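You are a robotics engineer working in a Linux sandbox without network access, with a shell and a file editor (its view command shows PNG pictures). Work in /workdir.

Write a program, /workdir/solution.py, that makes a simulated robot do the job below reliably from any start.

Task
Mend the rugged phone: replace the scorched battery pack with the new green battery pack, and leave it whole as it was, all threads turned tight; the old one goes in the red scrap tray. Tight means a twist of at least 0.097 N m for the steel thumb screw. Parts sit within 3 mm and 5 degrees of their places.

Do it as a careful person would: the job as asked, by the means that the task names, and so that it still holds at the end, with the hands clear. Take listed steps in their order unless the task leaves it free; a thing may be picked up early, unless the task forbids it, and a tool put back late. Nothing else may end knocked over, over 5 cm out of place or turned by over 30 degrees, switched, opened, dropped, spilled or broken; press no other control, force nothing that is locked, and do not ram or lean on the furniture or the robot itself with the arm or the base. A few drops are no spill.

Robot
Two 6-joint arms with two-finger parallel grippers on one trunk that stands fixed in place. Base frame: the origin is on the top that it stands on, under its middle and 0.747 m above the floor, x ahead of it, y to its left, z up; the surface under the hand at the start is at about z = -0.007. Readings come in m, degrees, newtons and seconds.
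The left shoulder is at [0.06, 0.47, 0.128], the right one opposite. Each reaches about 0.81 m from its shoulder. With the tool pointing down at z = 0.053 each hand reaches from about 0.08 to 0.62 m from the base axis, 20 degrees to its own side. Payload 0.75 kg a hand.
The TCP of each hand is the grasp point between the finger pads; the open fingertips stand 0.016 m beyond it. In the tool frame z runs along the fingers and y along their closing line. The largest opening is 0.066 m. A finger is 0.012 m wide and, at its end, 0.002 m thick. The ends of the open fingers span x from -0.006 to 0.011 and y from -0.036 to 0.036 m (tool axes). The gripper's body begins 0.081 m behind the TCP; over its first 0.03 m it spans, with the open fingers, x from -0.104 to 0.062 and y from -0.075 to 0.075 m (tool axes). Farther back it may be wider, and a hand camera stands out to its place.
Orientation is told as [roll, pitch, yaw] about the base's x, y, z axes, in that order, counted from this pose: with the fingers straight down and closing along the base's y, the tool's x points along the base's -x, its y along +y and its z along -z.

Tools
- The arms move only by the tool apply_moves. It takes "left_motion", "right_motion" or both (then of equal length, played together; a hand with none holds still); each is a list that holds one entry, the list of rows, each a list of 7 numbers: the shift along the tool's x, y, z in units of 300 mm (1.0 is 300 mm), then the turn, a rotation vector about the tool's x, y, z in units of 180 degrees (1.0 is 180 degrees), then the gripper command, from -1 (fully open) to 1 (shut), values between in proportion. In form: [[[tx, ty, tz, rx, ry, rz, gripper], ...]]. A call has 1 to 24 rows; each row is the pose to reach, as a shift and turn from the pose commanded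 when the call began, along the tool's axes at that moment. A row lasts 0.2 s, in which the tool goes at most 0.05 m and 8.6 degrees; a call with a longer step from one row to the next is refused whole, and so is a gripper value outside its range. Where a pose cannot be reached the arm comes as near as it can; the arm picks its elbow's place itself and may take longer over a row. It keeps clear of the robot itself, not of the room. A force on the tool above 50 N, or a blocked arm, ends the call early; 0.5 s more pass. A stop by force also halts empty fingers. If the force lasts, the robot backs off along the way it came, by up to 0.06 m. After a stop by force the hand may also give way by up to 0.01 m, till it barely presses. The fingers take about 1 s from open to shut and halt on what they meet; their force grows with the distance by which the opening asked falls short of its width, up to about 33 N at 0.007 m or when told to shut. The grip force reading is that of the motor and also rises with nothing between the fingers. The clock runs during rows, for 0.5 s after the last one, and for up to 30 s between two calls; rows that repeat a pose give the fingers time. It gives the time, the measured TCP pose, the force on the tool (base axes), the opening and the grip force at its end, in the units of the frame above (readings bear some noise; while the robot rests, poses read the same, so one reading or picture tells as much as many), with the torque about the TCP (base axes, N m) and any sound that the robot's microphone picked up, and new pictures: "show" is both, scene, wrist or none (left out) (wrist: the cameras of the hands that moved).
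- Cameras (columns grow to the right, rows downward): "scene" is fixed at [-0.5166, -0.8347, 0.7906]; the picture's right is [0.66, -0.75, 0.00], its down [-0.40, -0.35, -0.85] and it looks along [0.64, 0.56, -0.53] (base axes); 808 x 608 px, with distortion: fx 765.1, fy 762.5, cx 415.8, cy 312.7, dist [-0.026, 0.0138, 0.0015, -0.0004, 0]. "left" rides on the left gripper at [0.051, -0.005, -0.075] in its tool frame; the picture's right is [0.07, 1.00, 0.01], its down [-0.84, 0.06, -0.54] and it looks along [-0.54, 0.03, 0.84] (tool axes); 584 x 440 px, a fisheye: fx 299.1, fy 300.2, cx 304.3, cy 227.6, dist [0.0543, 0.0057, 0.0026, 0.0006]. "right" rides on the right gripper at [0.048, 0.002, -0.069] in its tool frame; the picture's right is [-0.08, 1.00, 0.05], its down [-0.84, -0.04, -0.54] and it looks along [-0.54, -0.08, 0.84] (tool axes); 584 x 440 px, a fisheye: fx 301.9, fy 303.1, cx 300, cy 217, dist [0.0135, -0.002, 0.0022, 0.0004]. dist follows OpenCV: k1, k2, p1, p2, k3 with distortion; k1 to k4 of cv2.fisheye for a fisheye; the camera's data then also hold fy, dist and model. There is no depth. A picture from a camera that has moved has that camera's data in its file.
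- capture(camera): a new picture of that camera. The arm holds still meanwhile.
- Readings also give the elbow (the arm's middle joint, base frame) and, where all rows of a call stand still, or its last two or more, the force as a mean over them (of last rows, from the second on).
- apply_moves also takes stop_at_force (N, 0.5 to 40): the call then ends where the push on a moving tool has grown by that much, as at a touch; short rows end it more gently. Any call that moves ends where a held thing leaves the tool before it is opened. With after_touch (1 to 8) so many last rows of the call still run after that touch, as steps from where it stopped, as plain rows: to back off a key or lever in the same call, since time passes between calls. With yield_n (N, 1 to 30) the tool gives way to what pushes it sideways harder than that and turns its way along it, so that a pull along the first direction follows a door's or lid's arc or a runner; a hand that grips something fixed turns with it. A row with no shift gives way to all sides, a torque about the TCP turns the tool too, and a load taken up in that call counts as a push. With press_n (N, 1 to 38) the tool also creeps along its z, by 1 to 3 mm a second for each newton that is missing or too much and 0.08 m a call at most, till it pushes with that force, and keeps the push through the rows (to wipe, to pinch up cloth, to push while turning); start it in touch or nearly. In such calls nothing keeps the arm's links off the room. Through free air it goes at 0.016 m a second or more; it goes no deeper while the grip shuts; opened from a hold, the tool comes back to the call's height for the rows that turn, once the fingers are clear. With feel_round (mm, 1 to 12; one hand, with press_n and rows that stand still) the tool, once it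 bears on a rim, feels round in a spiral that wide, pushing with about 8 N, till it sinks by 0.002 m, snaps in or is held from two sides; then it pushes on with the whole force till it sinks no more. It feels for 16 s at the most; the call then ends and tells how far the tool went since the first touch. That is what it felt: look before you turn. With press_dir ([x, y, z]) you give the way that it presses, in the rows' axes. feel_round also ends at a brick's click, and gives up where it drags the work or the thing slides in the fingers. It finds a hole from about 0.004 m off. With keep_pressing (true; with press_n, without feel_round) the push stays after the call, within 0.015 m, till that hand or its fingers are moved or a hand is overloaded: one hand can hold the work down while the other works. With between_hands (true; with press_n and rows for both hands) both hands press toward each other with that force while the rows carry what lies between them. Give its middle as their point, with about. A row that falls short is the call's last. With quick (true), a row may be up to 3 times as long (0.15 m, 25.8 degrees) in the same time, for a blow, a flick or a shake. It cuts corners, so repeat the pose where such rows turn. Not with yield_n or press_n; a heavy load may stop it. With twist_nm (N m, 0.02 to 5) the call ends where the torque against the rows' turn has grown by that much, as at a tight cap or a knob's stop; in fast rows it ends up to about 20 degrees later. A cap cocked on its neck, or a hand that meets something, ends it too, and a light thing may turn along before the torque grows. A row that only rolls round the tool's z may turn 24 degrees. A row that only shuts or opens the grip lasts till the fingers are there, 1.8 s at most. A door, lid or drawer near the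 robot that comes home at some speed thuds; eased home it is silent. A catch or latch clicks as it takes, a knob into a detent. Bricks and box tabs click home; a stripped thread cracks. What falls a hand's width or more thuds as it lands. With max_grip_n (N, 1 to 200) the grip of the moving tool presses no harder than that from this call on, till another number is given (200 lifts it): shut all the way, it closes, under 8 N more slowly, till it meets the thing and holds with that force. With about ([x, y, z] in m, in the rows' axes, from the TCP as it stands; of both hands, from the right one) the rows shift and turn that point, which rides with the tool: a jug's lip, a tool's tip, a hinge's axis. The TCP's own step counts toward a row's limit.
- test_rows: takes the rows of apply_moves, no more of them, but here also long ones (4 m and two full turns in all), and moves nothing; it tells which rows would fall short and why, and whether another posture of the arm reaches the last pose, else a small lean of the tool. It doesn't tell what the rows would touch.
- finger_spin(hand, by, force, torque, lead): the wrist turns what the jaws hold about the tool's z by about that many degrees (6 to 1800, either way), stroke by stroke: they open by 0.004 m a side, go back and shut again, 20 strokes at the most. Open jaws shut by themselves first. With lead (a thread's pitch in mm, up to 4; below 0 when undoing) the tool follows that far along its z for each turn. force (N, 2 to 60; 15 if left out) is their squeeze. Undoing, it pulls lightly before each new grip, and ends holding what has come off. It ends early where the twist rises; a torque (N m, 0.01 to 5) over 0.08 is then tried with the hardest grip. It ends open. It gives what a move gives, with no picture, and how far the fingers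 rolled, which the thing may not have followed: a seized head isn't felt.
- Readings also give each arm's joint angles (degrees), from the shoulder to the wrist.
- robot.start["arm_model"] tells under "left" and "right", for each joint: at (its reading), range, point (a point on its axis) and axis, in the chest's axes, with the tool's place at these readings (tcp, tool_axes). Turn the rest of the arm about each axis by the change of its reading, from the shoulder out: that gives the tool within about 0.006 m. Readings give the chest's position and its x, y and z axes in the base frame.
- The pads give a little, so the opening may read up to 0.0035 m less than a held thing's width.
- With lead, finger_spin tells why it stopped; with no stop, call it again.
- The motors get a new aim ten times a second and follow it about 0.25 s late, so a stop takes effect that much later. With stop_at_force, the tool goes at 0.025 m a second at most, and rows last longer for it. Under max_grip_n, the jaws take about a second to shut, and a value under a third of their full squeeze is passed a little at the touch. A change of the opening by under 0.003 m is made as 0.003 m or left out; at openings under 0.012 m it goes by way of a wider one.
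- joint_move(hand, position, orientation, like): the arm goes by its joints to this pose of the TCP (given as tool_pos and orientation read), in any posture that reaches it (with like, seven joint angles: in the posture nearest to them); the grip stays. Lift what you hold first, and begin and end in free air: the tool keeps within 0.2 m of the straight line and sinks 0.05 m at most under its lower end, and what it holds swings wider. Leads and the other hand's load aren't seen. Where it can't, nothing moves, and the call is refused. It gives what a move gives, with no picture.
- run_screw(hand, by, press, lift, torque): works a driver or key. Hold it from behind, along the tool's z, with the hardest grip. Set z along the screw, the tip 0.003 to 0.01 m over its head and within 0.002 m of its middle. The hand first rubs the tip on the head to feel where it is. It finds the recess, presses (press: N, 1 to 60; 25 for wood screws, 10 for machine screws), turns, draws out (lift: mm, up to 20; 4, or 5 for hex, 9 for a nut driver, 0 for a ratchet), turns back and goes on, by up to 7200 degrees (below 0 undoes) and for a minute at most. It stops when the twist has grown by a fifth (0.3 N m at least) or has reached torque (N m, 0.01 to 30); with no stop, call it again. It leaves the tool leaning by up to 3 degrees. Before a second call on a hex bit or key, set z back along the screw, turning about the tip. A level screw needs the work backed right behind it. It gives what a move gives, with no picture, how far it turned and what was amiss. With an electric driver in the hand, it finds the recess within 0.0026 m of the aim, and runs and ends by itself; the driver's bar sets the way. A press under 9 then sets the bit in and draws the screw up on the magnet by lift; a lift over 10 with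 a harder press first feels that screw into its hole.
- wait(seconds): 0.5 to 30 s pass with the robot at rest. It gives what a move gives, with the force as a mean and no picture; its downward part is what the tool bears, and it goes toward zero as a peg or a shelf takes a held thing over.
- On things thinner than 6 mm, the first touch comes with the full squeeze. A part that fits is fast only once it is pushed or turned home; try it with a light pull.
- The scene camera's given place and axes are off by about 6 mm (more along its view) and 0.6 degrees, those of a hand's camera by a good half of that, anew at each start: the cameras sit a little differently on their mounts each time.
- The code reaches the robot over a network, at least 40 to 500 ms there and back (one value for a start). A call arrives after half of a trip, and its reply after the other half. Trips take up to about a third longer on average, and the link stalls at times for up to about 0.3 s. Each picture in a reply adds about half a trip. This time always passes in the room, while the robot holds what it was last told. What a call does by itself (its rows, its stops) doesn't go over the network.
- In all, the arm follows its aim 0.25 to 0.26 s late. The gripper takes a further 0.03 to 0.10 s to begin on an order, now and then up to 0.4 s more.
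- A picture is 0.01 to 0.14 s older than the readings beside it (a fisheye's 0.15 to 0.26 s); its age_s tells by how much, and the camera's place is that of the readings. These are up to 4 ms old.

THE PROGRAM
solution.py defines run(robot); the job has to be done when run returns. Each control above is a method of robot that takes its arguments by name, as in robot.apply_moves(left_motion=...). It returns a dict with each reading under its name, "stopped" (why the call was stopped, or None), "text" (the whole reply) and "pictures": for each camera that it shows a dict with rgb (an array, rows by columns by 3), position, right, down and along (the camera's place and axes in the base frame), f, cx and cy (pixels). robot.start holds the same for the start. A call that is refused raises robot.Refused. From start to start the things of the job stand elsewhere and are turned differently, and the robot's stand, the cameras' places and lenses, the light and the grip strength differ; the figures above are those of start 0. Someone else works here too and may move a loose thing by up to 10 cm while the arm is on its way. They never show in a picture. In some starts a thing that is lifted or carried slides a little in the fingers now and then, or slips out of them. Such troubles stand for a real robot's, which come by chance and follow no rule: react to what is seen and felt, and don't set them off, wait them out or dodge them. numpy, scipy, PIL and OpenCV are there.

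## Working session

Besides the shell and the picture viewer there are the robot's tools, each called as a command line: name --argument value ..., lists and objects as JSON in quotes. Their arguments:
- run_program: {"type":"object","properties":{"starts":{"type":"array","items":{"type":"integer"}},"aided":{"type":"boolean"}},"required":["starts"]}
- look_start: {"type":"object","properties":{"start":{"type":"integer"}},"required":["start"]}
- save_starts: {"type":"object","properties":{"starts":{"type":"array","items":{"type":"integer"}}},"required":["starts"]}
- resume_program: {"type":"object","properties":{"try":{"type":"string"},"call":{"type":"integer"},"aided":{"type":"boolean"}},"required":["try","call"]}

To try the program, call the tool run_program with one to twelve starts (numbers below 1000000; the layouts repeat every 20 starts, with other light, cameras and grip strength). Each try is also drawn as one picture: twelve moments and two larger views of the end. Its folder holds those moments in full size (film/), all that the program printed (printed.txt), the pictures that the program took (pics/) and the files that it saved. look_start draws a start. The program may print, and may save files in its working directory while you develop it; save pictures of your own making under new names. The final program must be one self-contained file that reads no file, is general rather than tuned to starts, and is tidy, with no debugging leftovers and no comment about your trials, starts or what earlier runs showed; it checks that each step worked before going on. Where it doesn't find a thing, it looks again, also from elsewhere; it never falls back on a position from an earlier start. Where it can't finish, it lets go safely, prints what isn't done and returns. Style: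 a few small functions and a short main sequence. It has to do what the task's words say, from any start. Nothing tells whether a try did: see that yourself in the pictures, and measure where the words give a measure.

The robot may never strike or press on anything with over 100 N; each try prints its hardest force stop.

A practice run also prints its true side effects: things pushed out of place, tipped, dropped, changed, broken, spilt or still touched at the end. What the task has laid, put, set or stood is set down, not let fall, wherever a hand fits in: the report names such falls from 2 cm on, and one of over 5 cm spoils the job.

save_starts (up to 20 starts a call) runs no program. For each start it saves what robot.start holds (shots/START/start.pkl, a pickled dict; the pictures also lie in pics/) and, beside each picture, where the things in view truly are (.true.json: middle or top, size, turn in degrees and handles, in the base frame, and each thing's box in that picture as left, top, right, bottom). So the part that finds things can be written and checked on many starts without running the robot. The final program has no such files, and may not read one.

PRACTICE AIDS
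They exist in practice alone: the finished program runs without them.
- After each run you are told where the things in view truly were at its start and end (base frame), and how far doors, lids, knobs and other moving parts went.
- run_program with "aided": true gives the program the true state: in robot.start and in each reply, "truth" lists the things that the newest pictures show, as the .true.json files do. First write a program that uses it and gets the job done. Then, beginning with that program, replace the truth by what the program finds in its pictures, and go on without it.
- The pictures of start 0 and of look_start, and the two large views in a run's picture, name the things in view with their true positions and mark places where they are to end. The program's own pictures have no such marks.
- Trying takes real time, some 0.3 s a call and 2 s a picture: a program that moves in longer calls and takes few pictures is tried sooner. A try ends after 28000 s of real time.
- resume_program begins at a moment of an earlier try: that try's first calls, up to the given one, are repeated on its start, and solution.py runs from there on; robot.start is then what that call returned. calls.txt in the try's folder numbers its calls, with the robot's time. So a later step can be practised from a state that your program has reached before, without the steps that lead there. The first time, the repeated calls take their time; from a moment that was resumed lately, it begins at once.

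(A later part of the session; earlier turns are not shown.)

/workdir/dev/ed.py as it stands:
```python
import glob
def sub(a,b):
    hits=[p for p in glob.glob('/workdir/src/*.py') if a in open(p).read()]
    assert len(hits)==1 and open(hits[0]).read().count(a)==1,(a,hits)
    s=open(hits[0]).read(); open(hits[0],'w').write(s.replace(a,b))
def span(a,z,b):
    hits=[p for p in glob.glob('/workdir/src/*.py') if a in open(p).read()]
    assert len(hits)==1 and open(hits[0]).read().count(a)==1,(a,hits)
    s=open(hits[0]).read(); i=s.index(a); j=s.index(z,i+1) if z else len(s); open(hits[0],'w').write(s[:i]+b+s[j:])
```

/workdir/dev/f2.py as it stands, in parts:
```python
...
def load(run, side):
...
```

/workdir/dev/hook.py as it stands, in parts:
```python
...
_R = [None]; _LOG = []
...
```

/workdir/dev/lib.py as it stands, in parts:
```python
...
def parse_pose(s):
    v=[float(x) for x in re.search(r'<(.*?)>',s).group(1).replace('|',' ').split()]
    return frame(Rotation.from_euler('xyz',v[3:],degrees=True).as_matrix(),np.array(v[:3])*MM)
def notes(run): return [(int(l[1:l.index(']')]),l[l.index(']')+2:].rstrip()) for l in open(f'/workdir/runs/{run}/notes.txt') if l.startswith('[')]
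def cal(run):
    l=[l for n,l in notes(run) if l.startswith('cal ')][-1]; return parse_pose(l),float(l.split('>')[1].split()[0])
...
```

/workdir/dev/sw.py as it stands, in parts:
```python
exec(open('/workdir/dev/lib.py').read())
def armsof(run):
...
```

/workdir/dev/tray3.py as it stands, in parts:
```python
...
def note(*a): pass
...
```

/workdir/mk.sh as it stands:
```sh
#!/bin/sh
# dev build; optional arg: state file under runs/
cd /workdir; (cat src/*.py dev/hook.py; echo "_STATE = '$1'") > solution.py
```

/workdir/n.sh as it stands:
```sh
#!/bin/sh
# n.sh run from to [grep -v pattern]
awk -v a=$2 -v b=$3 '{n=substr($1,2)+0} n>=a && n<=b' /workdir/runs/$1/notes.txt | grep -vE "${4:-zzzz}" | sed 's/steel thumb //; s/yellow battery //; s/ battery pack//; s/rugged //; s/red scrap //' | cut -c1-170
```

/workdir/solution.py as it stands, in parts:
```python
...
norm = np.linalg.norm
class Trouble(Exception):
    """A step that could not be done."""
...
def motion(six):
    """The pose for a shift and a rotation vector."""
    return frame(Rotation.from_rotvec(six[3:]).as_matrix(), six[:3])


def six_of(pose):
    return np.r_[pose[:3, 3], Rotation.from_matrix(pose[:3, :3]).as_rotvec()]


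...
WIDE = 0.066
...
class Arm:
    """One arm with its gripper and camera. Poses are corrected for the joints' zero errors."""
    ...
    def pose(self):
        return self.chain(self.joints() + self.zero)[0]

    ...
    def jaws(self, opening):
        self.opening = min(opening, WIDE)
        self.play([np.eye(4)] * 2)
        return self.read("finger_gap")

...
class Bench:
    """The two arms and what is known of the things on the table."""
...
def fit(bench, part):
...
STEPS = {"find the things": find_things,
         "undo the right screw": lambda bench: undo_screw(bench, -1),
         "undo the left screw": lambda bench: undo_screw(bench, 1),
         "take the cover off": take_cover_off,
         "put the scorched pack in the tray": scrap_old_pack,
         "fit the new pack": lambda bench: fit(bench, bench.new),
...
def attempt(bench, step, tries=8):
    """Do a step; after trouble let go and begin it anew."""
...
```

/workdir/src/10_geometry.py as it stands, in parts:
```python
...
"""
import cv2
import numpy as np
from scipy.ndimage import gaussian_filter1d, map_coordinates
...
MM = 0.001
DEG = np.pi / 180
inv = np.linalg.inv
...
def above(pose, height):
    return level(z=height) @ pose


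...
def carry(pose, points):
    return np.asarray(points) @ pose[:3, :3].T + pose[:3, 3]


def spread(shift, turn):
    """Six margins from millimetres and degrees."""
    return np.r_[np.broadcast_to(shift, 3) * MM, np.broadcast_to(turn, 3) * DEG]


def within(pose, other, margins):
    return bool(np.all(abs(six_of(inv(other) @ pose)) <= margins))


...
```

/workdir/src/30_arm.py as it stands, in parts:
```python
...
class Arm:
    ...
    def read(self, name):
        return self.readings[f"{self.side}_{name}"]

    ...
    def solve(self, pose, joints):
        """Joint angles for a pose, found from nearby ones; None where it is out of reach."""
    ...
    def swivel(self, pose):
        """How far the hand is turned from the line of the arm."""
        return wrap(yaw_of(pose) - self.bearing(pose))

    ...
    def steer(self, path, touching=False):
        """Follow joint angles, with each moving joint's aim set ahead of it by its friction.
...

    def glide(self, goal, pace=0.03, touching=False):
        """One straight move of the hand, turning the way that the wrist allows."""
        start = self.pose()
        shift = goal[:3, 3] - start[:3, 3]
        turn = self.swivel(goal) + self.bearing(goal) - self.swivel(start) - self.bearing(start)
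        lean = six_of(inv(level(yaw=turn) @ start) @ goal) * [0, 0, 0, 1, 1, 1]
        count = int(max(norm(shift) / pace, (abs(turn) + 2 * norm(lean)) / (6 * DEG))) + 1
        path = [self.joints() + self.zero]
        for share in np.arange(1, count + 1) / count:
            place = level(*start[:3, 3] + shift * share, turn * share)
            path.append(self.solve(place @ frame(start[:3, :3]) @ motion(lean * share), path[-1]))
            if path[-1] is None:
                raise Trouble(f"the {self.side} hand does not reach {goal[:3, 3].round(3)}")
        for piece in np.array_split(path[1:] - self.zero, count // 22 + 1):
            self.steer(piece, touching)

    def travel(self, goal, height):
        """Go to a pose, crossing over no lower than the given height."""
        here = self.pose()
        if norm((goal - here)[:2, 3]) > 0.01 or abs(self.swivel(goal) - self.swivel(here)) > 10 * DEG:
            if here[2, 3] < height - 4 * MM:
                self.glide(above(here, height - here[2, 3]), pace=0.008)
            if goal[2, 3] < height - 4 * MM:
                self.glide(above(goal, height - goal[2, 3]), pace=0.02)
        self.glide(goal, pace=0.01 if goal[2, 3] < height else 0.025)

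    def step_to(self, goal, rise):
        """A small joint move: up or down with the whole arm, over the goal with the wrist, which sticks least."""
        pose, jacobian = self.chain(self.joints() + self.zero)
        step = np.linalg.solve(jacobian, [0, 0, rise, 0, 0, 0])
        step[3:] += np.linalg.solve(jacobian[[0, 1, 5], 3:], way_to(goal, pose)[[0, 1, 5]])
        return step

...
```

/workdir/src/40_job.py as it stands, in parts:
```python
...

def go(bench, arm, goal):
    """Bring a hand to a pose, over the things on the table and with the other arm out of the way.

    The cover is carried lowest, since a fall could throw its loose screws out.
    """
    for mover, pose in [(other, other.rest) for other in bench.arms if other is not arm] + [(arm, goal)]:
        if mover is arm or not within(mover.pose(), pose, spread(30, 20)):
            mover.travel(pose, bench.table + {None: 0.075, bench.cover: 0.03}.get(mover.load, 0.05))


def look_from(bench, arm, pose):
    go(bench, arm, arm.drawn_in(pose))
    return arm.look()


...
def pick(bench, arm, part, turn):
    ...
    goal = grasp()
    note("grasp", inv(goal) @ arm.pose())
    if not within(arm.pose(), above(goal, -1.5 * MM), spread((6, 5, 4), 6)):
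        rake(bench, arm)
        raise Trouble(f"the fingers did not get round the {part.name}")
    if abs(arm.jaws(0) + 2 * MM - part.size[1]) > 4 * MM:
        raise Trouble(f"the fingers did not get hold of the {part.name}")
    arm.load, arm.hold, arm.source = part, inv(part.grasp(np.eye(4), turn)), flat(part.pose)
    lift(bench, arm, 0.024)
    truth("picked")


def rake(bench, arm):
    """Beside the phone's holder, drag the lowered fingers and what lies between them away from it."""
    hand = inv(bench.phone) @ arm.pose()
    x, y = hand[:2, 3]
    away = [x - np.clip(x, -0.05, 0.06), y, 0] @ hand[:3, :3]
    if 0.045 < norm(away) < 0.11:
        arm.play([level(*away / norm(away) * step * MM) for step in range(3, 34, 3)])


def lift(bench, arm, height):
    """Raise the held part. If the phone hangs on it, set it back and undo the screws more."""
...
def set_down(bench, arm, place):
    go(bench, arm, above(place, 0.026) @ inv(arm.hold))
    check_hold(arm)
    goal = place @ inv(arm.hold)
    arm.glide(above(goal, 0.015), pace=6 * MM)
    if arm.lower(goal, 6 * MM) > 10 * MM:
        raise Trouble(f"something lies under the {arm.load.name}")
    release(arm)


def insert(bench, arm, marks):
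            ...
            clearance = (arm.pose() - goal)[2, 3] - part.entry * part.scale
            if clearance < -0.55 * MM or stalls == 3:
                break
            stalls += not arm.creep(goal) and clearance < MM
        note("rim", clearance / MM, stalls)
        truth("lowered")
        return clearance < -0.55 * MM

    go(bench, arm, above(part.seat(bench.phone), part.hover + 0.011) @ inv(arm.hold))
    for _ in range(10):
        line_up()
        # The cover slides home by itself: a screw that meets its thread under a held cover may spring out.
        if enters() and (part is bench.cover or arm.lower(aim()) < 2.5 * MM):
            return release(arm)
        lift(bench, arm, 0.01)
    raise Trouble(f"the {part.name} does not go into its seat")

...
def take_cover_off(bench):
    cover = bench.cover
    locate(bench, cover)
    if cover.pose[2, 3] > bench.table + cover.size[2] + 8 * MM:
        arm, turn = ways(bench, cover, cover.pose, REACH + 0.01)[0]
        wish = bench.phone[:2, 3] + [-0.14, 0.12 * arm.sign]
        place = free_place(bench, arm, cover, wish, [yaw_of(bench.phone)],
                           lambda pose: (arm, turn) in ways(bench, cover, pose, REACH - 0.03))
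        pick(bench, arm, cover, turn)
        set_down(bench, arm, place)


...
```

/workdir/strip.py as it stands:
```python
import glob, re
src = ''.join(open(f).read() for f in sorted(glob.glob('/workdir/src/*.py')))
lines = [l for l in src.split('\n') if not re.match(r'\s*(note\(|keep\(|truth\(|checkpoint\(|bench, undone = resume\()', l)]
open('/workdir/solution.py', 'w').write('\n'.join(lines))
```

resume_program --try "058_start602" --call 525 --aided true

```text
start 602: the program ran to its end; ended at 1471 s after 306 calls; force stops 0; side effects: none; picture: runs/059_start602/film.png
truly, at the start (base frame, m): new green battery pack middle [0.228, 0.104, 0.006], turned 67.0 degrees; yellow battery cover middle [0.367, -0.034, 0.028], turned -94.0 degrees; steel thumb screw middle [0.371, 0.022, 0.032], turned 110.0 degrees; steel thumb screw middle [0.363, -0.089, 0.031], turned -94.0 degrees; red scrap tray top [0.344, -0.254, 0.003], turned -107.0 degrees; rugged phone middle [0.368, -0.021, 0.015], turned -94.0 degrees; red scrap tray middle [0.344, -0.254, 0.014], turned -107.0 degrees; leaflet middle [0.593, -0.113, 0.138], turned -92.0 degrees; screenless blue phone middle [0.356, 0.498, 0.021], turned -83.0 degrees; ribbed parts rest middle [0.407, 0.504, 0.008], turned -83.0 degrees; new white screen middle [0.452, 0.51, 0.019], turned -83.0 degrees
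truly, at the end (base frame, m): yellow battery cover middle [0.366, -0.034, 0.028], turned -95.0 degrees; steel thumb screw middle [0.371, 0.022, 0.031], turned 11.0 degrees; steel thumb screw middle [0.362, -0.09, 0.031], turned -177.0 degrees; scorched battery pack middle [0.346, -0.254, 0.01], turned -106.0 degrees; red scrap tray top [0.344, -0.254, 0.003], turned -107.0 degrees; red scrap tray middle [0.344, -0.254, 0.014], turned -107.0 degrees; screenless blue phone middle [0.356, 0.498, 0.021], turned -83.0 degrees; ribbed parts rest middle [0.407, 0.504, 0.008], turned -83.0 degrees; new white screen middle [0.452, 0.51, 0.019], turned -83.0 degrees; rugged phone middle [0.368, -0.021, 0.015], turned -94.0 degrees; leaflet middle [0.593, -0.113, 0.138], turned -92.0 degrees
Trouble: the fingers did not get round the cover
The phone is mended.
```

```bash
cd /workdir && python strip.py; ./n.sh 059_start602 490 600 'see |hold|aim|phone|ink' | cut -c1-150 | head -50
```

```text
[503] seated? <-0.1 0.6 0.6|0.5 -0.2 0.0>
[518]   lower <0.2 -0.6 7.7|0.1 0.0 0.3> [0.4, 0.2, 2.1]
[519]   lower <0.8 -0.7 7.4|-0.0 -0.2 -0.1> [1.1, 1.3, 11.1]
[521]   lower <0.8 -0.7 7.3|-0.0 -0.3 -0.1> [-0.3, -0.3, 12.3]
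[522] grasp <0.8 -0.6 7.1|-0.0 -0.3 -0.0>
[523] TROUBLE the fingers did not get round the cover
[524]    TRUE trouble new green [(0.366, -0.033, 0.025, -94.0, 0)]
[524]    TRUE trouble cover [(0.243, -0.121, 0.005, -104.0, 0)]
[524]    TRUE trouble screw [(0.257, -0.068, 0.012, -26.0, 17), (0.231, -0.174, 0.012, 152.0, 17)]
[524]    TRUE trouble tray [(0.344, -0.254, 0.014, -107.0, 0)]
[524]    TRUE trouble scorched [(0.346, -0.254, 0.01, -106.0, 0)]
[533] seated? <-0.1 0.6 0.6|0.3 -0.4 0.1>
[548]   lower <0.8 0.8 8.9|0.4 -0.0 0.5> [-0.3, 0.4, 2.3]
[549]   lower <-0.2 0.1 4.7|0.2 0.1 0.4> [0.3, 0.7, 2.1]
[550]   lower <-0.7 -0.9 0.6|-0.0 0.2 -0.4> [0.6, -0.2, 1.9]
[551] grasp <-0.7 -0.9 0.3|-0.0 0.2 -0.4>
[556]    TRUE picked cover [(0.242, -0.121, 0.028, -104.0, 0)]
[556]    TRUE picked screw [(0.255, -0.067, 0.03, -28.0, 0), (0.228, -0.175, 0.031, 150.0, 0)]
[577] rim -2.317 0
[577]    TRUE lowered cover [(0.366, -0.033, 0.034, -94.0, 0)]
[577]    TRUE lowered screw [(0.371, 0.022, 0.037, -18.0, 0), (0.363, -0.089, 0.037, 160.0, 0)]
[582]    TRUE released cover [(0.366, -0.034, 0.028, -94.0, 0)]
[582]    TRUE released screw [(0.37, 0.022, 0.035, -18.0, 0), (0.363, -0.089, 0.035, 160.0, 0)]
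[585] seated? <-0.0 0.9 0.1|0.0 0.3 -0.2>
[585] === next ['start the right screw'] t 1037
[589] head [ 1.2 -1.2  0. ] 0.1379 0.6349
[592]   lower <1.3 -0.7 12.2|-0.1 -0.5 0.1> [0.4, 1.0, 3.3]
[593]   lower <-0.4 0.5 7.2|-0.1 -0.4 0.1> [0.6, 0.5, 2.0]
[594]   lower <0.4 0.0 4.1|-0.1 -0.5 0.1> [0.6, 0.6, 2.4]
[595]   lower <-0.4 -0.2 -0.5|-0.2 -0.3 -0.1> [0.4, 1.0, 2.2]
[599] stroke -1 inf <1.1 -1.3 -0.3|-0.1 -0.7 -33.0> 0.04 0.016
```

```bash
cd /workdir && cat > dev/x_drop.py <<'EOF'


_play = Arm.play; _DROPS = {}; _RNG = [None]; _STEP = [None]
def _dropping(self, moves, **options):
    key = (_STEP[0], self.load and self.load.name)
    if self.load and norm(moves[-1][:2, 3]) > 0.09 and _DROPS.get(key, 0) < 1:
        _DROPS[key] = _DROPS.get(key, 0) + 1
        if _RNG[0] is None: _RNG[0] = np.random.default_rng(int(abs(self.eye[0, 3]) * 1e9))
        share = _RNG[0].uniform(0.1, 0.95) * (len(moves) - 1); k = int(share)
        six = [np.zeros(6)] + [six_of(m) for m in moves]
        _play(self, moves[:k] + [motion(six[k] + (six[k + 1] - six[k]) * (share - k))] if abs(six[k + 1][5] - six[k][5]) < 1 else moves[:k])
        note('DROP', self.load.name, share / (len(moves) - 1), self.pose())
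        self.jaws(WIDE); self.jaws(WIDE)
        raise Trouble('dropped ' + self.load.name)
    return _play(self, moves, **options)
Arm.play = _dropping
_checkpoint = checkpoint
def checkpoint(bench, undone):
    _checkpoint(bench, undone); _STEP[0] = undone[0]
    if undone[0] == 'start the right screw': undone.clear()
EOF
./mk.sh; cat dev/x_drop.py >> solution.py; python -m py_compile solution.py
```

```text
(no output)
```

run_program --starts '[800,801,803,804,805,806,807,808,809,810,812,817]' --aided true

```text
start 800: the program ran to its end; ended at 1260 s after 765 calls; force stops 0; side effects: none; picture: runs/060_start800/film.png
truly, at the start (base frame, m): new green battery pack middle [0.296, 0.003, -0.001], turned -43.0 degrees; yellow battery cover middle [0.327, -0.174, 0.02], turned -95.0 degrees; steel thumb screw middle [0.331, -0.122, 0.023], turned 157.0 degrees; steel thumb screw middle [0.322, -0.225, 0.024], turned -164.0 degrees; red scrap tray top [0.287, -0.411, -0.003], turned -88.0 degrees; rugged phone middle [0.328, -0.162, 0.008], turned -95.0 degrees; red scrap tray middle [0.287, -0.411, 0.007], turned -88.0 degrees; leaflet middle [0.485, -0.27, 0.123], turned -98.0 degrees
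truly, at the end (base frame, m): yellow battery cover middle [0.327, -0.173, 0.02], turned -95.0 degrees; steel thumb screw middle [0.331, -0.123, 0.027], turned 66.0 degrees; steel thumb screw middle [0.322, -0.225, 0.027], turned 100.0 degrees; scorched battery pack middle [0.299, -0.39, 0.003], turned -88.0 degrees; red scrap tray top [0.287, -0.411, -0.003], turned -88.0 degrees; red scrap tray middle [0.287, -0.411, 0.007], turned -88.0 degrees; screenless blue phone middle [0.412, 0.459, 0.014], turned -137.0 degrees; leaflet middle [0.485, -0.27, 0.123], turned -98.0 degrees; ribbed parts rest middle [0.446, 0.423, 0.001], turned -137.0 degrees; rugged phone middle [0.327, -0.162, 0.008], turned -95.0 degrees; new white screen middle [0.476, 0.39, 0.011], turned -137.0 degrees; red press pad middle [0.292, 0.616, -0.002], turned -87.0 degrees
Trouble: dropped cover
Trouble: dropped scorched pack
Trouble: dropped new pack
Trouble: the new pack has moved
Trouble: the new pack has moved
Trouble: the fingers did not get round the cover
Trouble: dropped cover
The phone is mended.

start 801: the program ran to its end; ended at 1198 s after 678 calls; force stops 0; side effects: none; picture: runs/060_start801/film.png
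truly, at the start (base frame, m): new green battery pack middle [0.211, 0.09, 0.003], turned -54.0 degrees; yellow battery cover middle [0.286, -0.124, 0.025], turned -91.0 degrees; steel thumb screw middle [0.287, -0.069, 0.028], turned -91.0 degrees; steel thumb screw middle [0.285, -0.178, 0.028], turned -140.0 degrees; red scrap tray top [0.253, -0.356, 0.0], turned -93.0 degrees; rugged phone middle [0.286, -0.111, 0.012], turned -91.0 degrees; leaflet middle [0.514, -0.038, 0.12], turned -91.0 degrees; red scrap tray middle [0.253, -0.356, 0.01], turned -93.0 degrees
truly, at the end (base frame, m): yellow battery cover middle [0.287, -0.123, 0.025], turned -90.0 degrees; steel thumb screw middle [0.288, -0.069, 0.032], turned 175.0 degrees; steel thumb screw middle [0.302, -0.164, 0.039], turned 136.0 degrees; scorched battery pack middle [0.256, -0.353, 0.006], turned -95.0 degrees; red scrap tray top [0.254, -0.356, 0.0], turned -93.0 degrees; red scrap tray middle [0.254, -0.356, 0.01], turned -93.0 degrees; screenless blue phone middle [0.305, 0.512, 0.018], turned -106.0 degrees; ribbed parts rest middle [0.35, 0.499, 0.005], turned -106.0 degrees; new white screen middle [0.391, 0.487, 0.015], turned -106.0 degrees; rugged phone middle [0.287, -0.111, 0.012], turned -91.0 degrees; red press pad middle [0.174, 0.656, 0.002], turned -63.0 degrees; leaflet middle [0.514, -0.038, 0.12], turned -91.0 degrees
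Trouble: dropped cover
Trouble: dropped scorched pack
Trouble: the new pack has moved
Trouble: dropped new pack
Trouble: the fingers did not get round the cover
Trouble: dropped cover
The phone is mended.

start 803: the program ran to its end; ended at 946 s after 593 calls; force stops 0; side effects: none; picture: runs/060_start803/film.png
truly, at the start (base frame, m): new green battery pack middle [0.368, 0.026, 0.003], turned 19.0 degrees; yellow battery cover middle [0.301, -0.12, 0.024], turned -93.0 degrees; steel thumb screw middle [0.304, -0.068, 0.028], turned -10.0 degrees; steel thumb screw middle [0.299, -0.171, 0.027], turned 38.0 degrees; red scrap tray top [0.254, -0.348, 0.001], turned -100.0 degrees; rugged phone middle [0.302, -0.108, 0.012], turned -93.0 degrees; red scrap tray middle [0.254, -0.348, 0.012], turned -100.0 degrees; leaflet middle [0.541, -0.051, 0.139], turned -94.0 degrees
truly, at the end (base frame, m): yellow battery cover middle [0.301, -0.119, 0.024], turned -93.0 degrees; steel thumb screw middle [0.304, -0.069, 0.03], turned -138.0 degrees; steel thumb screw middle [0.299, -0.172, 0.03], turned -77.0 degrees; scorched battery pack middle [0.255, -0.347, 0.007], turned -101.0 degrees; red scrap tray top [0.254, -0.349, 0.001], turned -101.0 degrees; red scrap tray middle [0.254, -0.349, 0.012], turned -101.0 degrees; screenless blue phone middle [0.315, 0.48, 0.021], turned -69.0 degrees; ribbed parts rest middle [0.362, 0.498, 0.007], turned -69.0 degrees; new white screen middle [0.403, 0.514, 0.018], turned -69.0 degrees; rugged phone middle [0.302, -0.109, 0.012], turned -93.0 degrees; red press pad middle [0.19, 0.636, 0.002], turned -143.0 degrees; leaflet middle [0.541, -0.051, 0.139], turned -94.0 degrees
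Trouble: dropped cover
Trouble: dropped scorched pack
Trouble: dropped new pack
Trouble: dropped cover
The phone is mended.

start 804: the program ran to its end; ended at 885 s after 552 calls; force stops 0; side effects: none; picture: runs/060_start804/film.png
truly, at the start (base frame, m): new green battery pack middle [0.173, 0.112, 0.003], turned 85.0 degrees; yellow battery cover middle [0.332, -0.151, 0.023], turned -91.0 degrees; steel thumb screw middle [0.333, -0.101, 0.026], turned -86.0 degrees; steel thumb screw middle [0.331, -0.201, 0.026], turned -91.0 degrees; red scrap tray top [0.294, -0.381, 0.001], turned -73.0 degrees; screenless blue phone middle [0.358, 0.413, 0.019], turned -84.0 degrees; new white screen middle [0.46, 0.423, 0.016], turned -84.0 degrees; ribbed parts rest middle [0.412, 0.418, 0.006], turned -84.0 degrees; red scrap tray middle [0.294, -0.381, 0.012], turned -73.0 degrees; red press pad middle [0.197, 0.561, 0.002], turned -54.0 degrees; leaflet middle [0.601, 0.706, 0.135], turned -91.0 degrees; rugged phone middle [0.332, -0.139, 0.011], turned -91.0 degrees
truly, at the end (base frame, m): yellow battery cover middle [0.332, -0.152, 0.023], turned -91.0 degrees; steel thumb screw middle [0.333, -0.101, 0.029], turned -166.0 degrees; steel thumb screw middle [0.331, -0.201, 0.029], turned -174.0 degrees; scorched battery pack middle [0.302, -0.36, 0.007], turned -75.0 degrees; red scrap tray top [0.294, -0.381, 0.001], turned -73.0 degrees; red scrap tray middle [0.294, -0.381, 0.012], turned -73.0 degrees; screenless blue phone middle [0.358, 0.413, 0.019], turned -84.0 degrees; ribbed parts rest middle [0.412, 0.418, 0.006], turned -84.0 degrees; new white screen middle [0.46, 0.423, 0.016], turned -84.0 degrees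; red press pad middle [0.197, 0.561, 0.002], turned -54.0 degrees; rugged phone middle [0.332, -0.14, 0.011], turned -91.0 degrees; leaflet middle [0.575, -0.083, 0.135], turned -90.0 degrees
Trouble: dropped cover
Trouble: dropped scorched pack
Trouble: dropped new pack
Trouble: dropped cover
The phone is mended.

start 805: the program ran to its end; ended at 999 s after 666 calls; force stops 0; side effects: none; picture: runs/060_start805/film.png
truly, at the start (base frame, m): new green battery pack middle [0.29, 0.102, -0.002], turned -100.0 degrees; yellow battery cover middle [0.371, -0.096, 0.019], turned -87.0 degrees; steel thumb screw middle [0.368, -0.044, 0.022], turned 32.0 degrees; steel thumb screw middle [0.374, -0.148, 0.022], turned -87.0 degrees; red scrap tray top [0.372, -0.325, -0.004], turned -97.0 degrees; rugged phone middle [0.37, -0.084, 0.007], turned -87.0 degrees; leaflet middle [0.568, 0.052, 0.135], turned -81.0 degrees; red scrap tray middle [0.372, -0.325, 0.006], turned -97.0 degrees
truly, at the end (base frame, m): yellow battery cover middle [0.37, -0.096, 0.019], turned -87.0 degrees; steel thumb screw middle [0.368, -0.044, 0.026], turned -105.0 degrees; steel thumb screw middle [0.373, -0.148, 0.026], turned 167.0 degrees; scorched battery pack middle [0.373, -0.329, 0.002], turned 82.0 degrees; red scrap tray top [0.372, -0.325, -0.004], turned -97.0 degrees; red scrap tray middle [0.372, -0.325, 0.006], turned -97.0 degrees; screenless blue phone middle [0.327, 0.563, 0.014], turned -109.0 degrees; ribbed parts rest middle [0.371, 0.548, 0.001], turned -109.0 degrees; new white screen middle [0.411, 0.535, 0.012], turned -109.0 degrees; red press pad middle [0.238, 0.609, -0.003], turned -109.0 degrees; rugged phone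 middle [0.37, -0.085, 0.007], turned -87.0 degrees
Trouble: dropped cover
Trouble: dropped scorched pack
Trouble: dropped new pack
Trouble: the fingers did not get round the cover
Trouble: dropped cover
Trouble: the fingers did not get round the cover
The phone is mended.

start 806: the program ran to its end; ended at 1021 s after 713 calls; force stops 0; side effects: none; picture: runs/060_start806/film.png
truly, at the start (base frame, m): new green battery pack middle [0.101, 0.222, 0.005], turned 63.0 degrees; yellow battery cover middle [0.299, -0.01, 0.027], turned -84.0 degrees; steel thumb screw middle [0.293, 0.046, 0.032], turned 139.0 degrees; steel thumb screw middle [0.305, -0.066, 0.031], turned -5.0 degrees; red scrap tray top [0.294, -0.252, 0.002], turned -71.0 degrees; leaflet middle [0.521, -0.068, 0.124], turned -77.0 degrees; rugged phone middle [0.298, 0.003, 0.014], turned -84.0 degrees; red scrap tray middle [0.294, -0.252, 0.012], turned -71.0 degrees; screenless blue phone middle [0.241, 0.522, 0.022], turned -46.0 degrees
truly, at the end (base frame, m): yellow battery cover middle [0.299, -0.01, 0.027], turned -84.0 degrees; steel thumb screw middle [0.293, 0.046, 0.034], turned 21.0 degrees; steel thumb screw middle [0.305, -0.066, 0.034], turned -123.0 degrees; scorched battery pack middle [0.307, -0.227, 0.008], turned -73.0 degrees; red scrap tray top [0.297, -0.252, 0.002], turned -72.0 degrees; red scrap tray middle [0.297, -0.252, 0.012], turned -72.0 degrees; screenless blue phone middle [0.241, 0.522, 0.022], turned -46.0 degrees; ribbed parts rest middle [0.275, 0.555, 0.008], turned -46.0 degrees; new white screen middle [0.305, 0.585, 0.019], turned -46.0 degrees; red press pad middle [0.075, 0.677, 0.003], turned -122.0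 degrees; rugged phone middle [0.298, 0.003, 0.014], turned -84.0 degrees; leaflet middle [0.521, -0.068, 0.124], turned -77.0 degrees
Trouble: dropped cover
Trouble: dropped scorched pack
Trouble: dropped new pack
Trouble: dropped cover
Trouble: the fingers did not get round the cover
The phone is mended.

start 807: the program ran to its end; ended at 1082 s after 727 calls; force stops 0; side effects: none; picture: runs/060_start807/film.png
truly, at the start (base frame, m): new green battery pack middle [0.251, 0.21, 0.006], turned -147.0 degrees; yellow battery cover middle [0.339, -0.025, 0.027], turned -93.0 degrees; steel thumb screw middle [0.341, 0.027, 0.03], turned -93.0 degrees; steel thumb screw middle [0.336, -0.077, 0.031], turned 168.0 degrees; red scrap tray top [0.329, -0.236, 0.003], turned -87.0 degrees; rugged phone middle [0.339, -0.013, 0.014], turned -93.0 degrees; red scrap tray middle [0.329, -0.236, 0.014], turned -87.0 degrees; leaflet middle [0.538, -0.113, 0.136], turned -86.0 degrees; screenless blue phone middle [0.349, 0.487, 0.023], turned -58.0 degrees; ribbed parts rest middle [0.395, 0.515, 0.009], turned -58.0 degrees
truly, at the end (base frame, m): yellow battery cover middle [0.338, -0.026, 0.027], turned -93.0 degrees; steel thumb screw middle [0.342, 0.027, 0.033], turned -78.0 degrees; steel thumb screw middle [0.164, -0.115, 0.008], turned -111.0 degrees; scorched battery pack middle [0.339, -0.213, 0.009], turned -87.0 degrees; red scrap tray top [0.329, -0.237, 0.003], turned -88.0 degrees; screenless blue phone middle [0.349, 0.487, 0.023], turned -58.0 degrees; red scrap tray middle [0.329, -0.237, 0.014], turned -88.0 degrees; ribbed parts rest middle [0.395, 0.515, 0.009], turned -58.0 degrees; new white screen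 middle [0.436, 0.54, 0.02], turned -58.0 degrees; leaflet middle [0.538, -0.113, 0.136], turned -86.0 degrees; rugged phone middle [0.339, -0.013, 0.014], turned -93.0 degrees
Trouble: dropped cover
Trouble: dropped scorched pack
Trouble: dropped new pack
Trouble: the fingers did not get round the cover
Trouble: dropped cover
Trouble: the fingers did not get round the cover
The phone is mended.

start 808: the program ran to its end; ended at 1215 s after 682 calls; force stops 0; side effects: none; picture: runs/060_start808/film.png
truly, at the start (base frame, m): new green battery pack middle [0.242, 0.271, 0.002], turned 103.0 degrees; yellow battery cover middle [0.298, 0.057, 0.022], turned -83.0 degrees; steel thumb screw middle [0.292, 0.107, 0.025], turned 172.0 degrees; steel thumb screw middle [0.304, 0.006, 0.025], turned -83.0 degrees; red scrap tray top [0.312, -0.171, 0.0], turned -75.0 degrees; red scrap tray middle [0.312, -0.171, 0.01], turned -75.0 degrees; rugged phone middle [0.297, 0.068, 0.01], turned -83.0 degrees; leaflet middle [0.518, 0.16, 0.12], turned -84.0 degrees
truly, at the end (base frame, m): yellow battery cover middle [0.298, 0.057, 0.022], turned -84.0 degrees; steel thumb screw middle [0.292, 0.107, 0.029], turned 52.0 degrees; steel thumb screw middle [0.303, 0.006, 0.029], turned 117.0 degrees; scorched battery pack middle [0.312, -0.168, 0.006], turned -74.0 degrees; red scrap tray top [0.312, -0.171, 0.0], turned -75.0 degrees; red scrap tray middle [0.312, -0.171, 0.01], turned -75.0 degrees; new white screen middle [0.316, 0.597, 0.016], turned -107.0 degrees; ribbed parts rest middle [0.271, 0.611, 0.005], turned -107.0 degrees; screenless blue phone middle [0.222, 0.625, 0.019], turned -107.0 degrees; rugged phone middle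 [0.297, 0.068, 0.01], turned -84.0 degrees; leaflet middle [0.518, 0.16, 0.12], turned -84.0 degrees
Trouble: dropped cover
Trouble: dropped scorched pack
Trouble: dropped new pack
Trouble: dropped cover
The phone is mended.

start 809: the program ran to its end; ended at 1062 s after 687 calls; force stops 0; side effects: none; picture: runs/060_start809/film.png
truly, at the start (base frame, m): new green battery pack middle [0.223, 0.171, 0.003], turned 99.0 degrees; yellow battery cover middle [0.358, 0.06, 0.023], turned -83.0 degrees; steel thumb screw middle [0.353, 0.109, 0.025], turned -83.0 degrees; steel thumb screw middle [0.364, 0.01, 0.027], turned -34.0 degrees; red scrap tray top [0.382, -0.156, 0.001], turned -83.0 degrees; red scrap tray middle [0.382, -0.156, 0.011], turned -83.0 degrees; rugged phone middle [0.357, 0.071, 0.011], turned -83.0 degrees; leaflet middle [0.544, 0.212, 0.135], turned -73.0 degrees
truly, at the end (base frame, m): yellow battery cover middle [0.358, 0.06, 0.023], turned -82.0 degrees; steel thumb screw middle [0.059, 0.065, 0.005], turned 176.0 degrees; steel thumb screw middle [0.364, 0.01, 0.03], turned 81.0 degrees; scorched battery pack middle [0.383, -0.154, 0.006], turned -81.0 degrees; red scrap tray top [0.382, -0.156, 0.001], turned -83.0 degrees; screenless blue phone middle [0.229, 0.594, 0.019], turned -74.0 degrees; red scrap tray middle [0.382, -0.156, 0.011], turned -83.0 degrees; ribbed parts rest middle [0.278, 0.608, 0.006], turned -74.0 degrees; new white screen middle [0.323, 0.621, 0.017], turned -74.0 degrees; leaflet middle [0.544, 0.212, 0.135], turned -73.0 degrees; rugged phone middle [0.357, 0.071, 0.011], turned -83.0 degrees
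Trouble: dropped cover
Trouble: dropped scorched pack
Trouble: dropped new pack
Trouble: dropped cover
The phone is mended.

start 810: the program ran to its end; ended at 1195 s after 575 calls; force stops 0; side effects: none; picture: runs/060_start810/film.png
truly, at the start (base frame, m): new green battery pack middle [0.156, 0.209, -0.003], turned 137.0 degrees; yellow battery cover middle [0.241, -0.019, 0.02], turned -96.0 degrees; steel thumb screw middle [0.248, 0.038, 0.025], turned 132.0 degrees; steel thumb screw middle [0.235, -0.076, 0.023], turned -96.0 degrees; red scrap tray top [0.182, -0.237, -0.005], turned -98.0 degrees; leaflet middle [0.44, 0.006, 0.128], turned -96.0 degrees; red scrap tray middle [0.182, -0.237, 0.005], turned -98.0 degrees; rugged phone middle [0.243, -0.006, 0.007], turned -96.0 degrees
truly, at the end (base frame, m): new green battery pack middle [0.156, 0.209, -0.003], turned 137.0 degrees; yellow battery cover middle [0.085, -0.092, -0.003], turned -103.0 degrees; steel thumb screw middle [0.054, -0.029, 0.0], turned 6.0 degrees; steel thumb screw middle [0.021, -0.14, 0.0], turned 74.0 degrees; scorched battery pack middle [0.241, -0.019, 0.017], turned -96.0 degrees; red scrap tray top [0.182, -0.237, -0.005], turned -98.0 degrees; red scrap tray middle [0.182, -0.237, 0.005], turned -98.0 degrees; new white screen middle [0.298, 0.53, 0.011], turned -146.0 degrees; ribbed parts rest middle [0.273, 0.567, 0.0], turned -146.0 degrees; screenless blue phone middle [0.245, 0.608, 0.013], turned -146.0 degrees; rugged phone middle [0.243, -0.006, 0.007], turned -97.0 degrees; leaflet middle [0.44, 0.006, 0.128], turned -96.0 degrees; red press pad middle [0.214, 0.719, -0.004], turned -136.0 degrees
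Trouble: dropped cover
Trouble: the cover has moved
Trouble: the cover is nowhere to be seen
Trouble: the cover is nowhere to be seen
Trouble: the cover is nowhere to be seen
Trouble: the cover is nowhere to be seen
Trouble: the cover is nowhere to be seen
Trouble: the cover is nowhere to be seen
Not done: take the cover off, put the scorched pack in the tray, fit the new pack, put the cover on, start the right screw, tighten the left screw, tighten the right screw, check the cover

start 812: the program ran to its end; ended at 1104 s after 698 calls; force stops 0; side effects: none; picture: runs/060_start812/film.png
truly, at the start (base frame, m): new green battery pack middle [0.149, 0.221, -0.001], turned 134.0 degrees; yellow battery cover middle [0.328, 0.062, 0.021], turned -93.0 degrees; steel thumb screw middle [0.331, 0.117, 0.025], turned 167.0 degrees; steel thumb screw middle [0.325, 0.008, 0.024], turned 67.0 degrees; red scrap tray top [0.279, -0.181, -0.004], turned -75.0 degrees; red scrap tray middle [0.279, -0.181, 0.007], turned -75.0 degrees; rugged phone middle [0.329, 0.075, 0.008], turned -93.0 degrees; leaflet middle [0.529, 0.074, 0.118], turned -82.0 degrees
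truly, at the end (base frame, m): yellow battery cover middle [0.327, 0.062, 0.021], turned -93.0 degrees; steel thumb screw middle [0.331, 0.117, 0.028], turned 24.0 degrees; steel thumb screw middle [0.324, 0.008, 0.028], turned -48.0 degrees; scorched battery pack middle [0.281, -0.179, 0.003], turned -73.0 degrees; red scrap tray top [0.279, -0.181, -0.004], turned -75.0 degrees; red scrap tray middle [0.279, -0.181, 0.007], turned -75.0 degrees; screenless blue phone middle [0.302, 0.64, 0.014], turned -76.0 degrees; rugged phone middle [0.328, 0.075, 0.008], turned -93.0 degrees; ribbed parts rest middle [0.355, 0.653, 0.001], turned -76.0 degrees; new white screen middle [0.402, 0.666, 0.011], turned -76.0 degrees; leaflet middle [0.529, 0.074, 0.118], turned -82.0 degrees
Trouble: dropped cover
Trouble: dropped scorched pack
Trouble: dropped new pack
Trouble: dropped cover
The phone is mended.

start 817: the program ran to its end; ended at 1024 s after 679 calls; force stops 0; side effects: none; picture: runs/060_start817/film.png
truly, at the start (base frame, m): new green battery pack middle [0.14, 0.258, 0.0], turned 109.0 degrees; yellow battery cover middle [0.24, 0.003, 0.02], turned -89.0 degrees; steel thumb screw middle [0.239, 0.052, 0.022], turned -89.0 degrees; steel thumb screw middle [0.241, -0.046, 0.023], turned -135.0 degrees; red scrap tray top [0.237, -0.225, -0.002], turned -94.0 degrees; leaflet middle [0.413, 0.011, 0.122], turned -87.0 degrees; red scrap tray middle [0.237, -0.225, 0.008], turned -94.0 degrees; rugged phone middle [0.24, 0.014, 0.008], turned -89.0 degrees
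truly, at the end (base frame, m): yellow battery cover middle [0.24, 0.002, 0.02], turned -89.0 degrees; steel thumb screw middle [0.239, 0.052, 0.026], turned 167.0 degrees; steel thumb screw middle [0.241, -0.047, 0.026], turned 105.0 degrees; scorched battery pack middle [0.238, -0.224, 0.003], turned -94.0 degrees; red scrap tray top [0.237, -0.225, -0.002], turned -94.0 degrees; red scrap tray middle [0.237, -0.225, 0.008], turned -94.0 degrees; new white screen middle [0.295, 0.55, 0.014], turned -126.0 degrees; ribbed parts rest middle [0.256, 0.579, 0.003], turned -126.0 degrees; screenless blue phone middle [0.212, 0.611, 0.016], turned -126.0 degrees; rugged phone middle [0.239, 0.014, 0.008], turned -89.0 degrees; leaflet middle [0.413, 0.011, 0.122], turned -87.0 degrees
Trouble: dropped cover
Trouble: dropped scorched pack
Trouble: dropped new pack
Trouble: dropped cover
The phone is mended.
```

```bash
cd /workdir && python strip.py
```

```text
(no output)
```

```bash
cd /workdir && python - <<'EOF'
exec(open('/workdir/dev/lib.py').read())
for r in sorted(glob.glob('/workdir/runs/060*/notes.txt')):
    run=r.split('/')[-2]; N=notes(run); C,s=cal(run); table=C[2,3]-.033*s
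    for i,(n,l) in enumerate(N):
        if l.startswith('DROP cover'):
            P=parse_pose(l); rel=(inv(C)@P)[:2,3]/MM
            T=[m for k,m in N[i+1:i+9] if 'TRUE trouble' in m and ('cover' in m or 'screw' in m)]
            print(run[4:],n,'off',rel.round(),'h %.0f'%((P[2,3]-table)/MM-4),[[x[4] for x in eval(t[t.index('['):])] for t in T])
EOF
./n.sh 060_start810 280 380 | cut -c1-150 | head -50
```

```text
start800 315 off [-39.  81.] h 34 [[9], [10, 11]]
start800 648 off [-29.  75.] h 27 [[21], [21, 21]]
start801 315 off [-79.  92.] h 35 [[0], [17, 90]]
start801 606 off [-59.  91.] h 28 [[0], [13, 90]]
start803 304 off [-36.  36.] h 40 [[7], [7, 13]]
start803 522 off [-25.  69.] h 29 [[8], [8, 11]]
start804 301 off [-31.  41.] h 39 [[0], [17, 17]]
start804 472 off [-10.  31.] h 36 [[8], [12, 12]]
start805 310 off [-72.  92.] h 35 [[0], [17, 12]]
start805 549 off [-45.  79.] h 31 [[9], [9, 9]]
start806 310 off [-49.  68.] h 40 [[21], [21, 21]]
start806 540 off [-31.  50.] h 38 [[80], [91, 91]]
start807 320 off [-80.  83.] h 35 [[9], [10, 10]]
start807 605 off [-62.  84.] h 31 [[9], [10, 90]]
start808 309 off [44. 37.] h 43 [[19], [19, 19]]
start808 574 off [31. 43.] h 35 [[0], [12, 6]]
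start809 338 off [31. 47.] h 39 [[13], [90, 13]]
start809 608 off [ 81. 127.] h 27 [[0], [90, 17]]
start810 307 off [-93. 100.] h 36 [[29], [29, 29]]
start812 312 off [12. 84.] h 37 [[9], [11, 11]]
start812 584 off [3. 5.] h 42 [[8], [11, 11]]
start817 313 off [-100.  118.] h 30 [[0], [17, 17]]
start817 559 off [-47.  56.] h 30 [[24], [24, 24]]
[282] see cover <238.3 -17.0 25.3|-0.0 0.1 84.0> score 0.6818 share 0.984
[288] place cover <80.0 -136.6 1.6|0.0 0.0 84.1> 0
[292] see cover <238.0 -17.2 25.5|-0.1 -0.1 83.9> score 0.7105 share 0.9796
[294] see cover <238.1 -17.3 25.5|-0.2 -0.3 83.9> score 0.7189 share 0.9853
[295]   lower <-0.5 -0.2 8.2|-0.4 -0.0 -0.1> [0.9, 2.3, 2.4]
[296]   lower <0.2 -0.4 5.3|-0.5 -0.3 -0.0> [-0.1, -0.3, 2.1]
[297]   lower <0.7 -0.4 1.4|-0.5 -0.3 -0.0> [1.3, 0.9, 3.7]
[298]   lower <-0.3 0.6 -1.1|-0.3 -0.2 0.1> [-0.3, 0.4, 3.2]
[299] see cover <238.2 -17.6 25.4|-0.1 -0.3 83.9> score 0.6939 share 0.9824
[299] grasp <0.0 0.7 -1.0|-0.3 -0.2 0.1>
[301] see cover <237.4 -17.5 25.3|-0.1 -0.3 83.9> score 0.681 share 0.9844
[301] hold <0.0 -0.1 8.1|0.1 -0.1 -0.1>
[304] see cover <237.1 -18.2 32.8|-0.0 -0.3 83.8> score 0.7191 share 0.9644
[304] hold <0.0 -0.1 8.1|0.2 -0.1 -0.1>
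[304] lift 0.007514 [-0.16 -0.07]
[306]    TRUE picked cover [(0.24, -0.02, 0.043, -97.0, 0)]
[306]    TRUE picked screw [(0.248, 0.038, 0.046, 15.0, 0), (0.235, -0.076, 0.046, 157.0, 0)]
[307] DROP cover 0.6879 <129.5 -98.4 29.7|-0.4 -0.4 84.0>
[309] TROUBLE dropped cover
[310]    TRUE trouble cover [(0.128, -0.098, 0.011, -98.0, 29)]
[310]    TRUE trouble screw [(0.134, -0.04, 0.013, 14.0, 29), (0.118, -0.153, 0.013, 155.0, 29)]
[310]    TRUE trouble scorched [(0.241, -0.019, 0.017, -96.0, 0)]
[317] see cover <124.2 -97.7 18.9|-23.9 2.3 82.7> score 0.6198 share 0.786
[323] place cover <56.0 -244.6 1.6|0.0 0.0 84.1> 0
[327] see cover <121.9 -97.0 15.3|-29.0 -0.2 81.9> score 0.562 share 0.9772
[329] see cover <121.9 -97.7 14.7|-28.6 -0.1 82.1> score 0.4093 share 0.9766
[331] see cover <122.2 -97.8 14.7|-28.5 -0.1 82.1> score 0.3988 share 0.9789
[332]   lower <0.4 -3.4 8.1|-1.9 0.1 -0.3> [-0.1, 1.3, 3.6]
[333]   lower <1.5 -0.5 6.9|-1.9 -0.5 0.3> [-1.9, 1.7, 5.4]
[334]   lower <-2.0 -1.9 1.3|-3.0 0.4 0.5> [0.4, -0.5, 2.2]
[335]   lower <0.2 -0.4 0.5|-2.8 -0.1 -0.2> [-1.4, 0.6, 2.0]
[336] see cover <76.7 -87.4 13.3|0.3 3.1 80.9> score 0.4236 share 0.2818
[336] TROUBLE the cover has moved
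[337]    TRUE trouble cover [(0.09, -0.092, 0.019, -99.0, 130)]
[337]    TRUE trouble screw [(0.054, -0.028, 0.0, 8.0, 90), (0.038, -0.145, 0.0, 75.0, 90)]
[342] see cover <87.6 -92.3 17.5|-3.8 -1.5 77.5> score 0.6554 share 0.3059
[344] see cover <164.5 -50.5 1.6|0.0 0.0 2.0> score 0.1877 share 1
[346] see cover <77.1 -90.1 -3.6|-2.4 0.2 78.5> score 0.4581 share 0.2401
[348] see cover <85.9 -83.4 4.1|2.4 4.8 81.4> score 0.3734 share 0.306
[350] see cover <77.9 -89.7 -4.3|-1.5 -0.4 78.0> score 0.379 share 0.2137
[353] see cover <83.9 -100.9 2.8|0.2 -6.9 77.9> score 0.3131 share 0.2948
[355] see cover <232.0 -47.5 1.6|0.0 0.0 74.0> score 0.07855 share 1
[357] see cover <84.3 -101.5 3.7|0.1 -8.6 77.5> score 0.5589 share 0.455
[359] see cover <111.4 -65.9 -14.0|1.2 9.8 169.9> score 0.3013 share 0.2391
[362] see cover <87.8 -99.8 22.2|-4.1 -1.9 77.3> score 0.6826 share 0.3244
[364] see cover <80.7 -68.3 -13.1|4.3 9.2 82.5> score 0.6717 share 0.2822
[367] see cover <82.7 -96.0 6.4|-0.6 -6.8 78.5> score 0.6314 share 0.3159
[369] see cover <87.3 -82.0 0.2|0.2 6.7 77.7> score 0.6228 share 0.3742
[372] see cover <86.3 -74.2 0.5|3.2 5.1 84.6> score 0.4481 share 0.3495
[375] see cover <91.4 -81.2 8.8|1.1 -6.2 75.9> score 0.5868 share 0.3771
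```

```bash
cd /workdir && rm -rf old/src_ctx7a && cp -r src old/src_ctx7a && python - <<'EOF'
exec(open('/workdir/dev/ed.py').read())
sub('''    def glide(self, goal, pace=0.03, touching=False):
        """One straight move of the hand, turning the way that the wrist allows."""''',
'''    def glide(self, goal, pace=0.03, floor=lambda place: -np.inf):
        """One straight move of the hand, but above the floor, turning the way that the wrist allows."""''')
sub('''            path.append(self.solve(place @ frame''', '''            place[2, 3] = max(place[2, 3], floor(place))
            path.append(self.solve(place @ frame''')
sub('''            self.steer(piece, touching)
''', '''            self.steer(piece)
''')
span('''    def travel(self, goal, height):''', '''    def step_to(self''', '''    def travel(self, goal, floor):
        """Go to a pose, crossing over no lower than the height that floor gives for each place."""
        here = self.pose()
        far = norm((goal - here)[:2, 3]) > 0.01 or abs(self.swivel(goal) - self.swivel(here)) > 10 * DEG
        if far and here[2, 3] < floor(here) - 4 * MM:
            self.glide(above(here, floor(here) - here[2, 3]), pace=0.008)
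        if far:
            self.glide(goal, 0.015 if self.load else 0.025, floor)
        if not far or goal[2, 3] < floor(goal) - 4 * MM:
            self.glide(goal, pace=0.01)

''')
span('''def go(bench, arm, goal):''', '''def look_from(''', '''def off_phone(bench, pose):
    """The way to a pose from the nearest point of the phone's middle line."""
    x, y, _ = carry(inv(bench.phone), pose[:3, 3])
    return bench.phone[:3, :3] @ [x - np.clip(x, -0.05, 0.06), y, 0]


def passing_height(bench, load, pose):
    """How high a hand passes over the things. The cover goes low, since a fall could throw its screws out."""
    if load is not bench.cover:
        return bench.table + (0.05 if load else 0.075)
    distance = norm(off_phone(bench, pose)) / load.scale
    return bench.table + np.interp(distance, (0.057, 0.092), (0.042, 0.026)) * load.scale


def go(bench, arm, goal):
    """Bring a hand to a pose, over the things on the table and with the other arm out of the way."""
    for mover, pose in [(other, other.rest) for other in bench.arms if other is not arm] + [(arm, goal)]:
        if mover is arm or not within(mover.pose(), pose, spread(30, 20)):
            mover.travel(pose, partial(passing_height, bench, mover.load))


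''')
sub('''import cv2
import numpy''', '''from functools import partial

import cv2
import numpy''')
sub('''    hand = inv(bench.phone) @ arm.pose()
    x, y = hand[:2, 3]
    away = [x - np.clip(x, -0.05, 0.06), y, 0] @ hand[:3, :3]
''', '''    away = off_phone(bench, arm.pose()) @ arm.pose()[:3, :3]
''')
sub('lift(bench, arm, 0.024)', 'lift(bench, arm, 0.019)')
sub('above(place, 0.026) @ inv(arm.hold)', 'above(place, 0.022) @ inv(arm.hold)')
sub('part.hover + 0.011', 'part.hover + 6 * MM')
sub('[-0.14, 0.12 * arm.sign]', '[-0.12, 0.03 * arm.sign]')
EOF
grep -n "touching" src/*.py | cut -c1-140; grep -h "place " runs/058*/notes.txt runs/049*/notes.txt | cut -c1-90 | grep -v cover
```

```text
src/30_arm.py:111:    def steer(self, path, touching=False):
src/30_arm.py:114:        What is left of the way is put down to sag, unless the hand may be touching and was held up.
src/30_arm.py:124:        self.held_up = touching and abs(come) < 0.6 * abs(asked)
src/30_arm.py:168:    def nudge(self, goal, rise=0.0, touching=False):
src/30_arm.py:170:        self.steer([self.joints() + step / 2, self.joints() + step], touching)
src/30_arm.py:197:            self.nudge(goal, aim - left, touching=True)
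src/40_job.py:439:        arm.nudge(arm.pose(), -MM, touching=True)  # a screw that is lifted drops back into its thread
[392] place new pack <188.0 0.0 10.8|0.0 0.0 0.0> 0
[332] place scorched pack <188.0 -28.0 4.3|0.0 0.0 0.0> 0
[506] place scorched pack <188.0 0.0 7.9|0.0 0.0 0.0> 0
[394] place new pack <188.0 0.0 11.1|0.0 0.0 0.0> 0
[398] place new pack <188.0 0.0 5.4|0.0 0.0 30.0> 0
[330] place new pack <164.0 -8.0 7.0|0.0 0.0 0.0> 0
[364] place new pack <188.0 0.0 3.1|0.0 0.0 0.0> 0
[303] place scorched pack <188.0 0.0 7.4|0.0 0.0 0.0> 0
[326] place scorched pack <188.0 0.0 7.2|0.0 0.0 0.0> 0
[333] place scorched pack <188.0 0.0 7.2|0.0 0.0 0.0> 0
[345] place new pack <132.0 0.0 3.5|0.0 0.0 0.0> 0
```

```bash
cd /workdir && cat > dev/x_drop2.py <<'EOF'


_play = Arm.play; _ARMED = [False]; _RNG = [None]
class _Spilt(Exception): pass
def _spilt():
    _R[0].capture(camera=_R[0].last)
    if max(t[4] for t in _TRUTH['steel thumb screw'] + _TRUTH['yellow battery cover']) > 45: raise _Spilt()
def _dropping(self, moves, **options):
    if self.load and norm(moves[-1][:2, 3]) > 0.1 and _ARMED[0]:
        _ARMED[0] = False
        if _RNG[0] is None: _RNG[0] = np.random.default_rng(int(abs(self.eye[0, 3]) * 1e9))
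        share = _RNG[0].uniform(0.1, 0.95) * (len(moves) - 1); k = int(share)
        six = [np.zeros(6)] + [six_of(m) for m in moves]
        _play(self, moves[:k] + [motion(six[k] + (six[k + 1] - six[k]) * (share - k))])
        note('DROP', self.load.name, share / (len(moves) - 1), self.pose())
        self.jaws(WIDE); self.jaws(WIDE)
        raise Trouble('dropped ' + self.load.name)
    return _play(self, moves, **options)
Arm.play = _dropping
_let_go = let_go
def let_go(bench):
    _let_go(bench); _spilt()
def print(*a, **k):
    if k: __import__('builtins').print(*a, **k)
def _run(robot):
    bench = Bench(robot)
    for name in list(STEPS)[:3]: attempt(bench, STEPS[name])
    checkpoint(bench, list(STEPS)[3:])
    try:
        for cycle in range(3):
            for step in (take_cover_off, lambda b: fit(b, b.cover)):
                _ARMED[0] = True
                ok = attempt(bench, step); note('R cycle', cycle, ok); _spilt()
                if not ok: return
    except _Spilt: note('R spilt')
EOF
./mk.sh; cat dev/x_drop2.py >> solution.py; python -m py_compile solution.py
```

```text
(no output)
```

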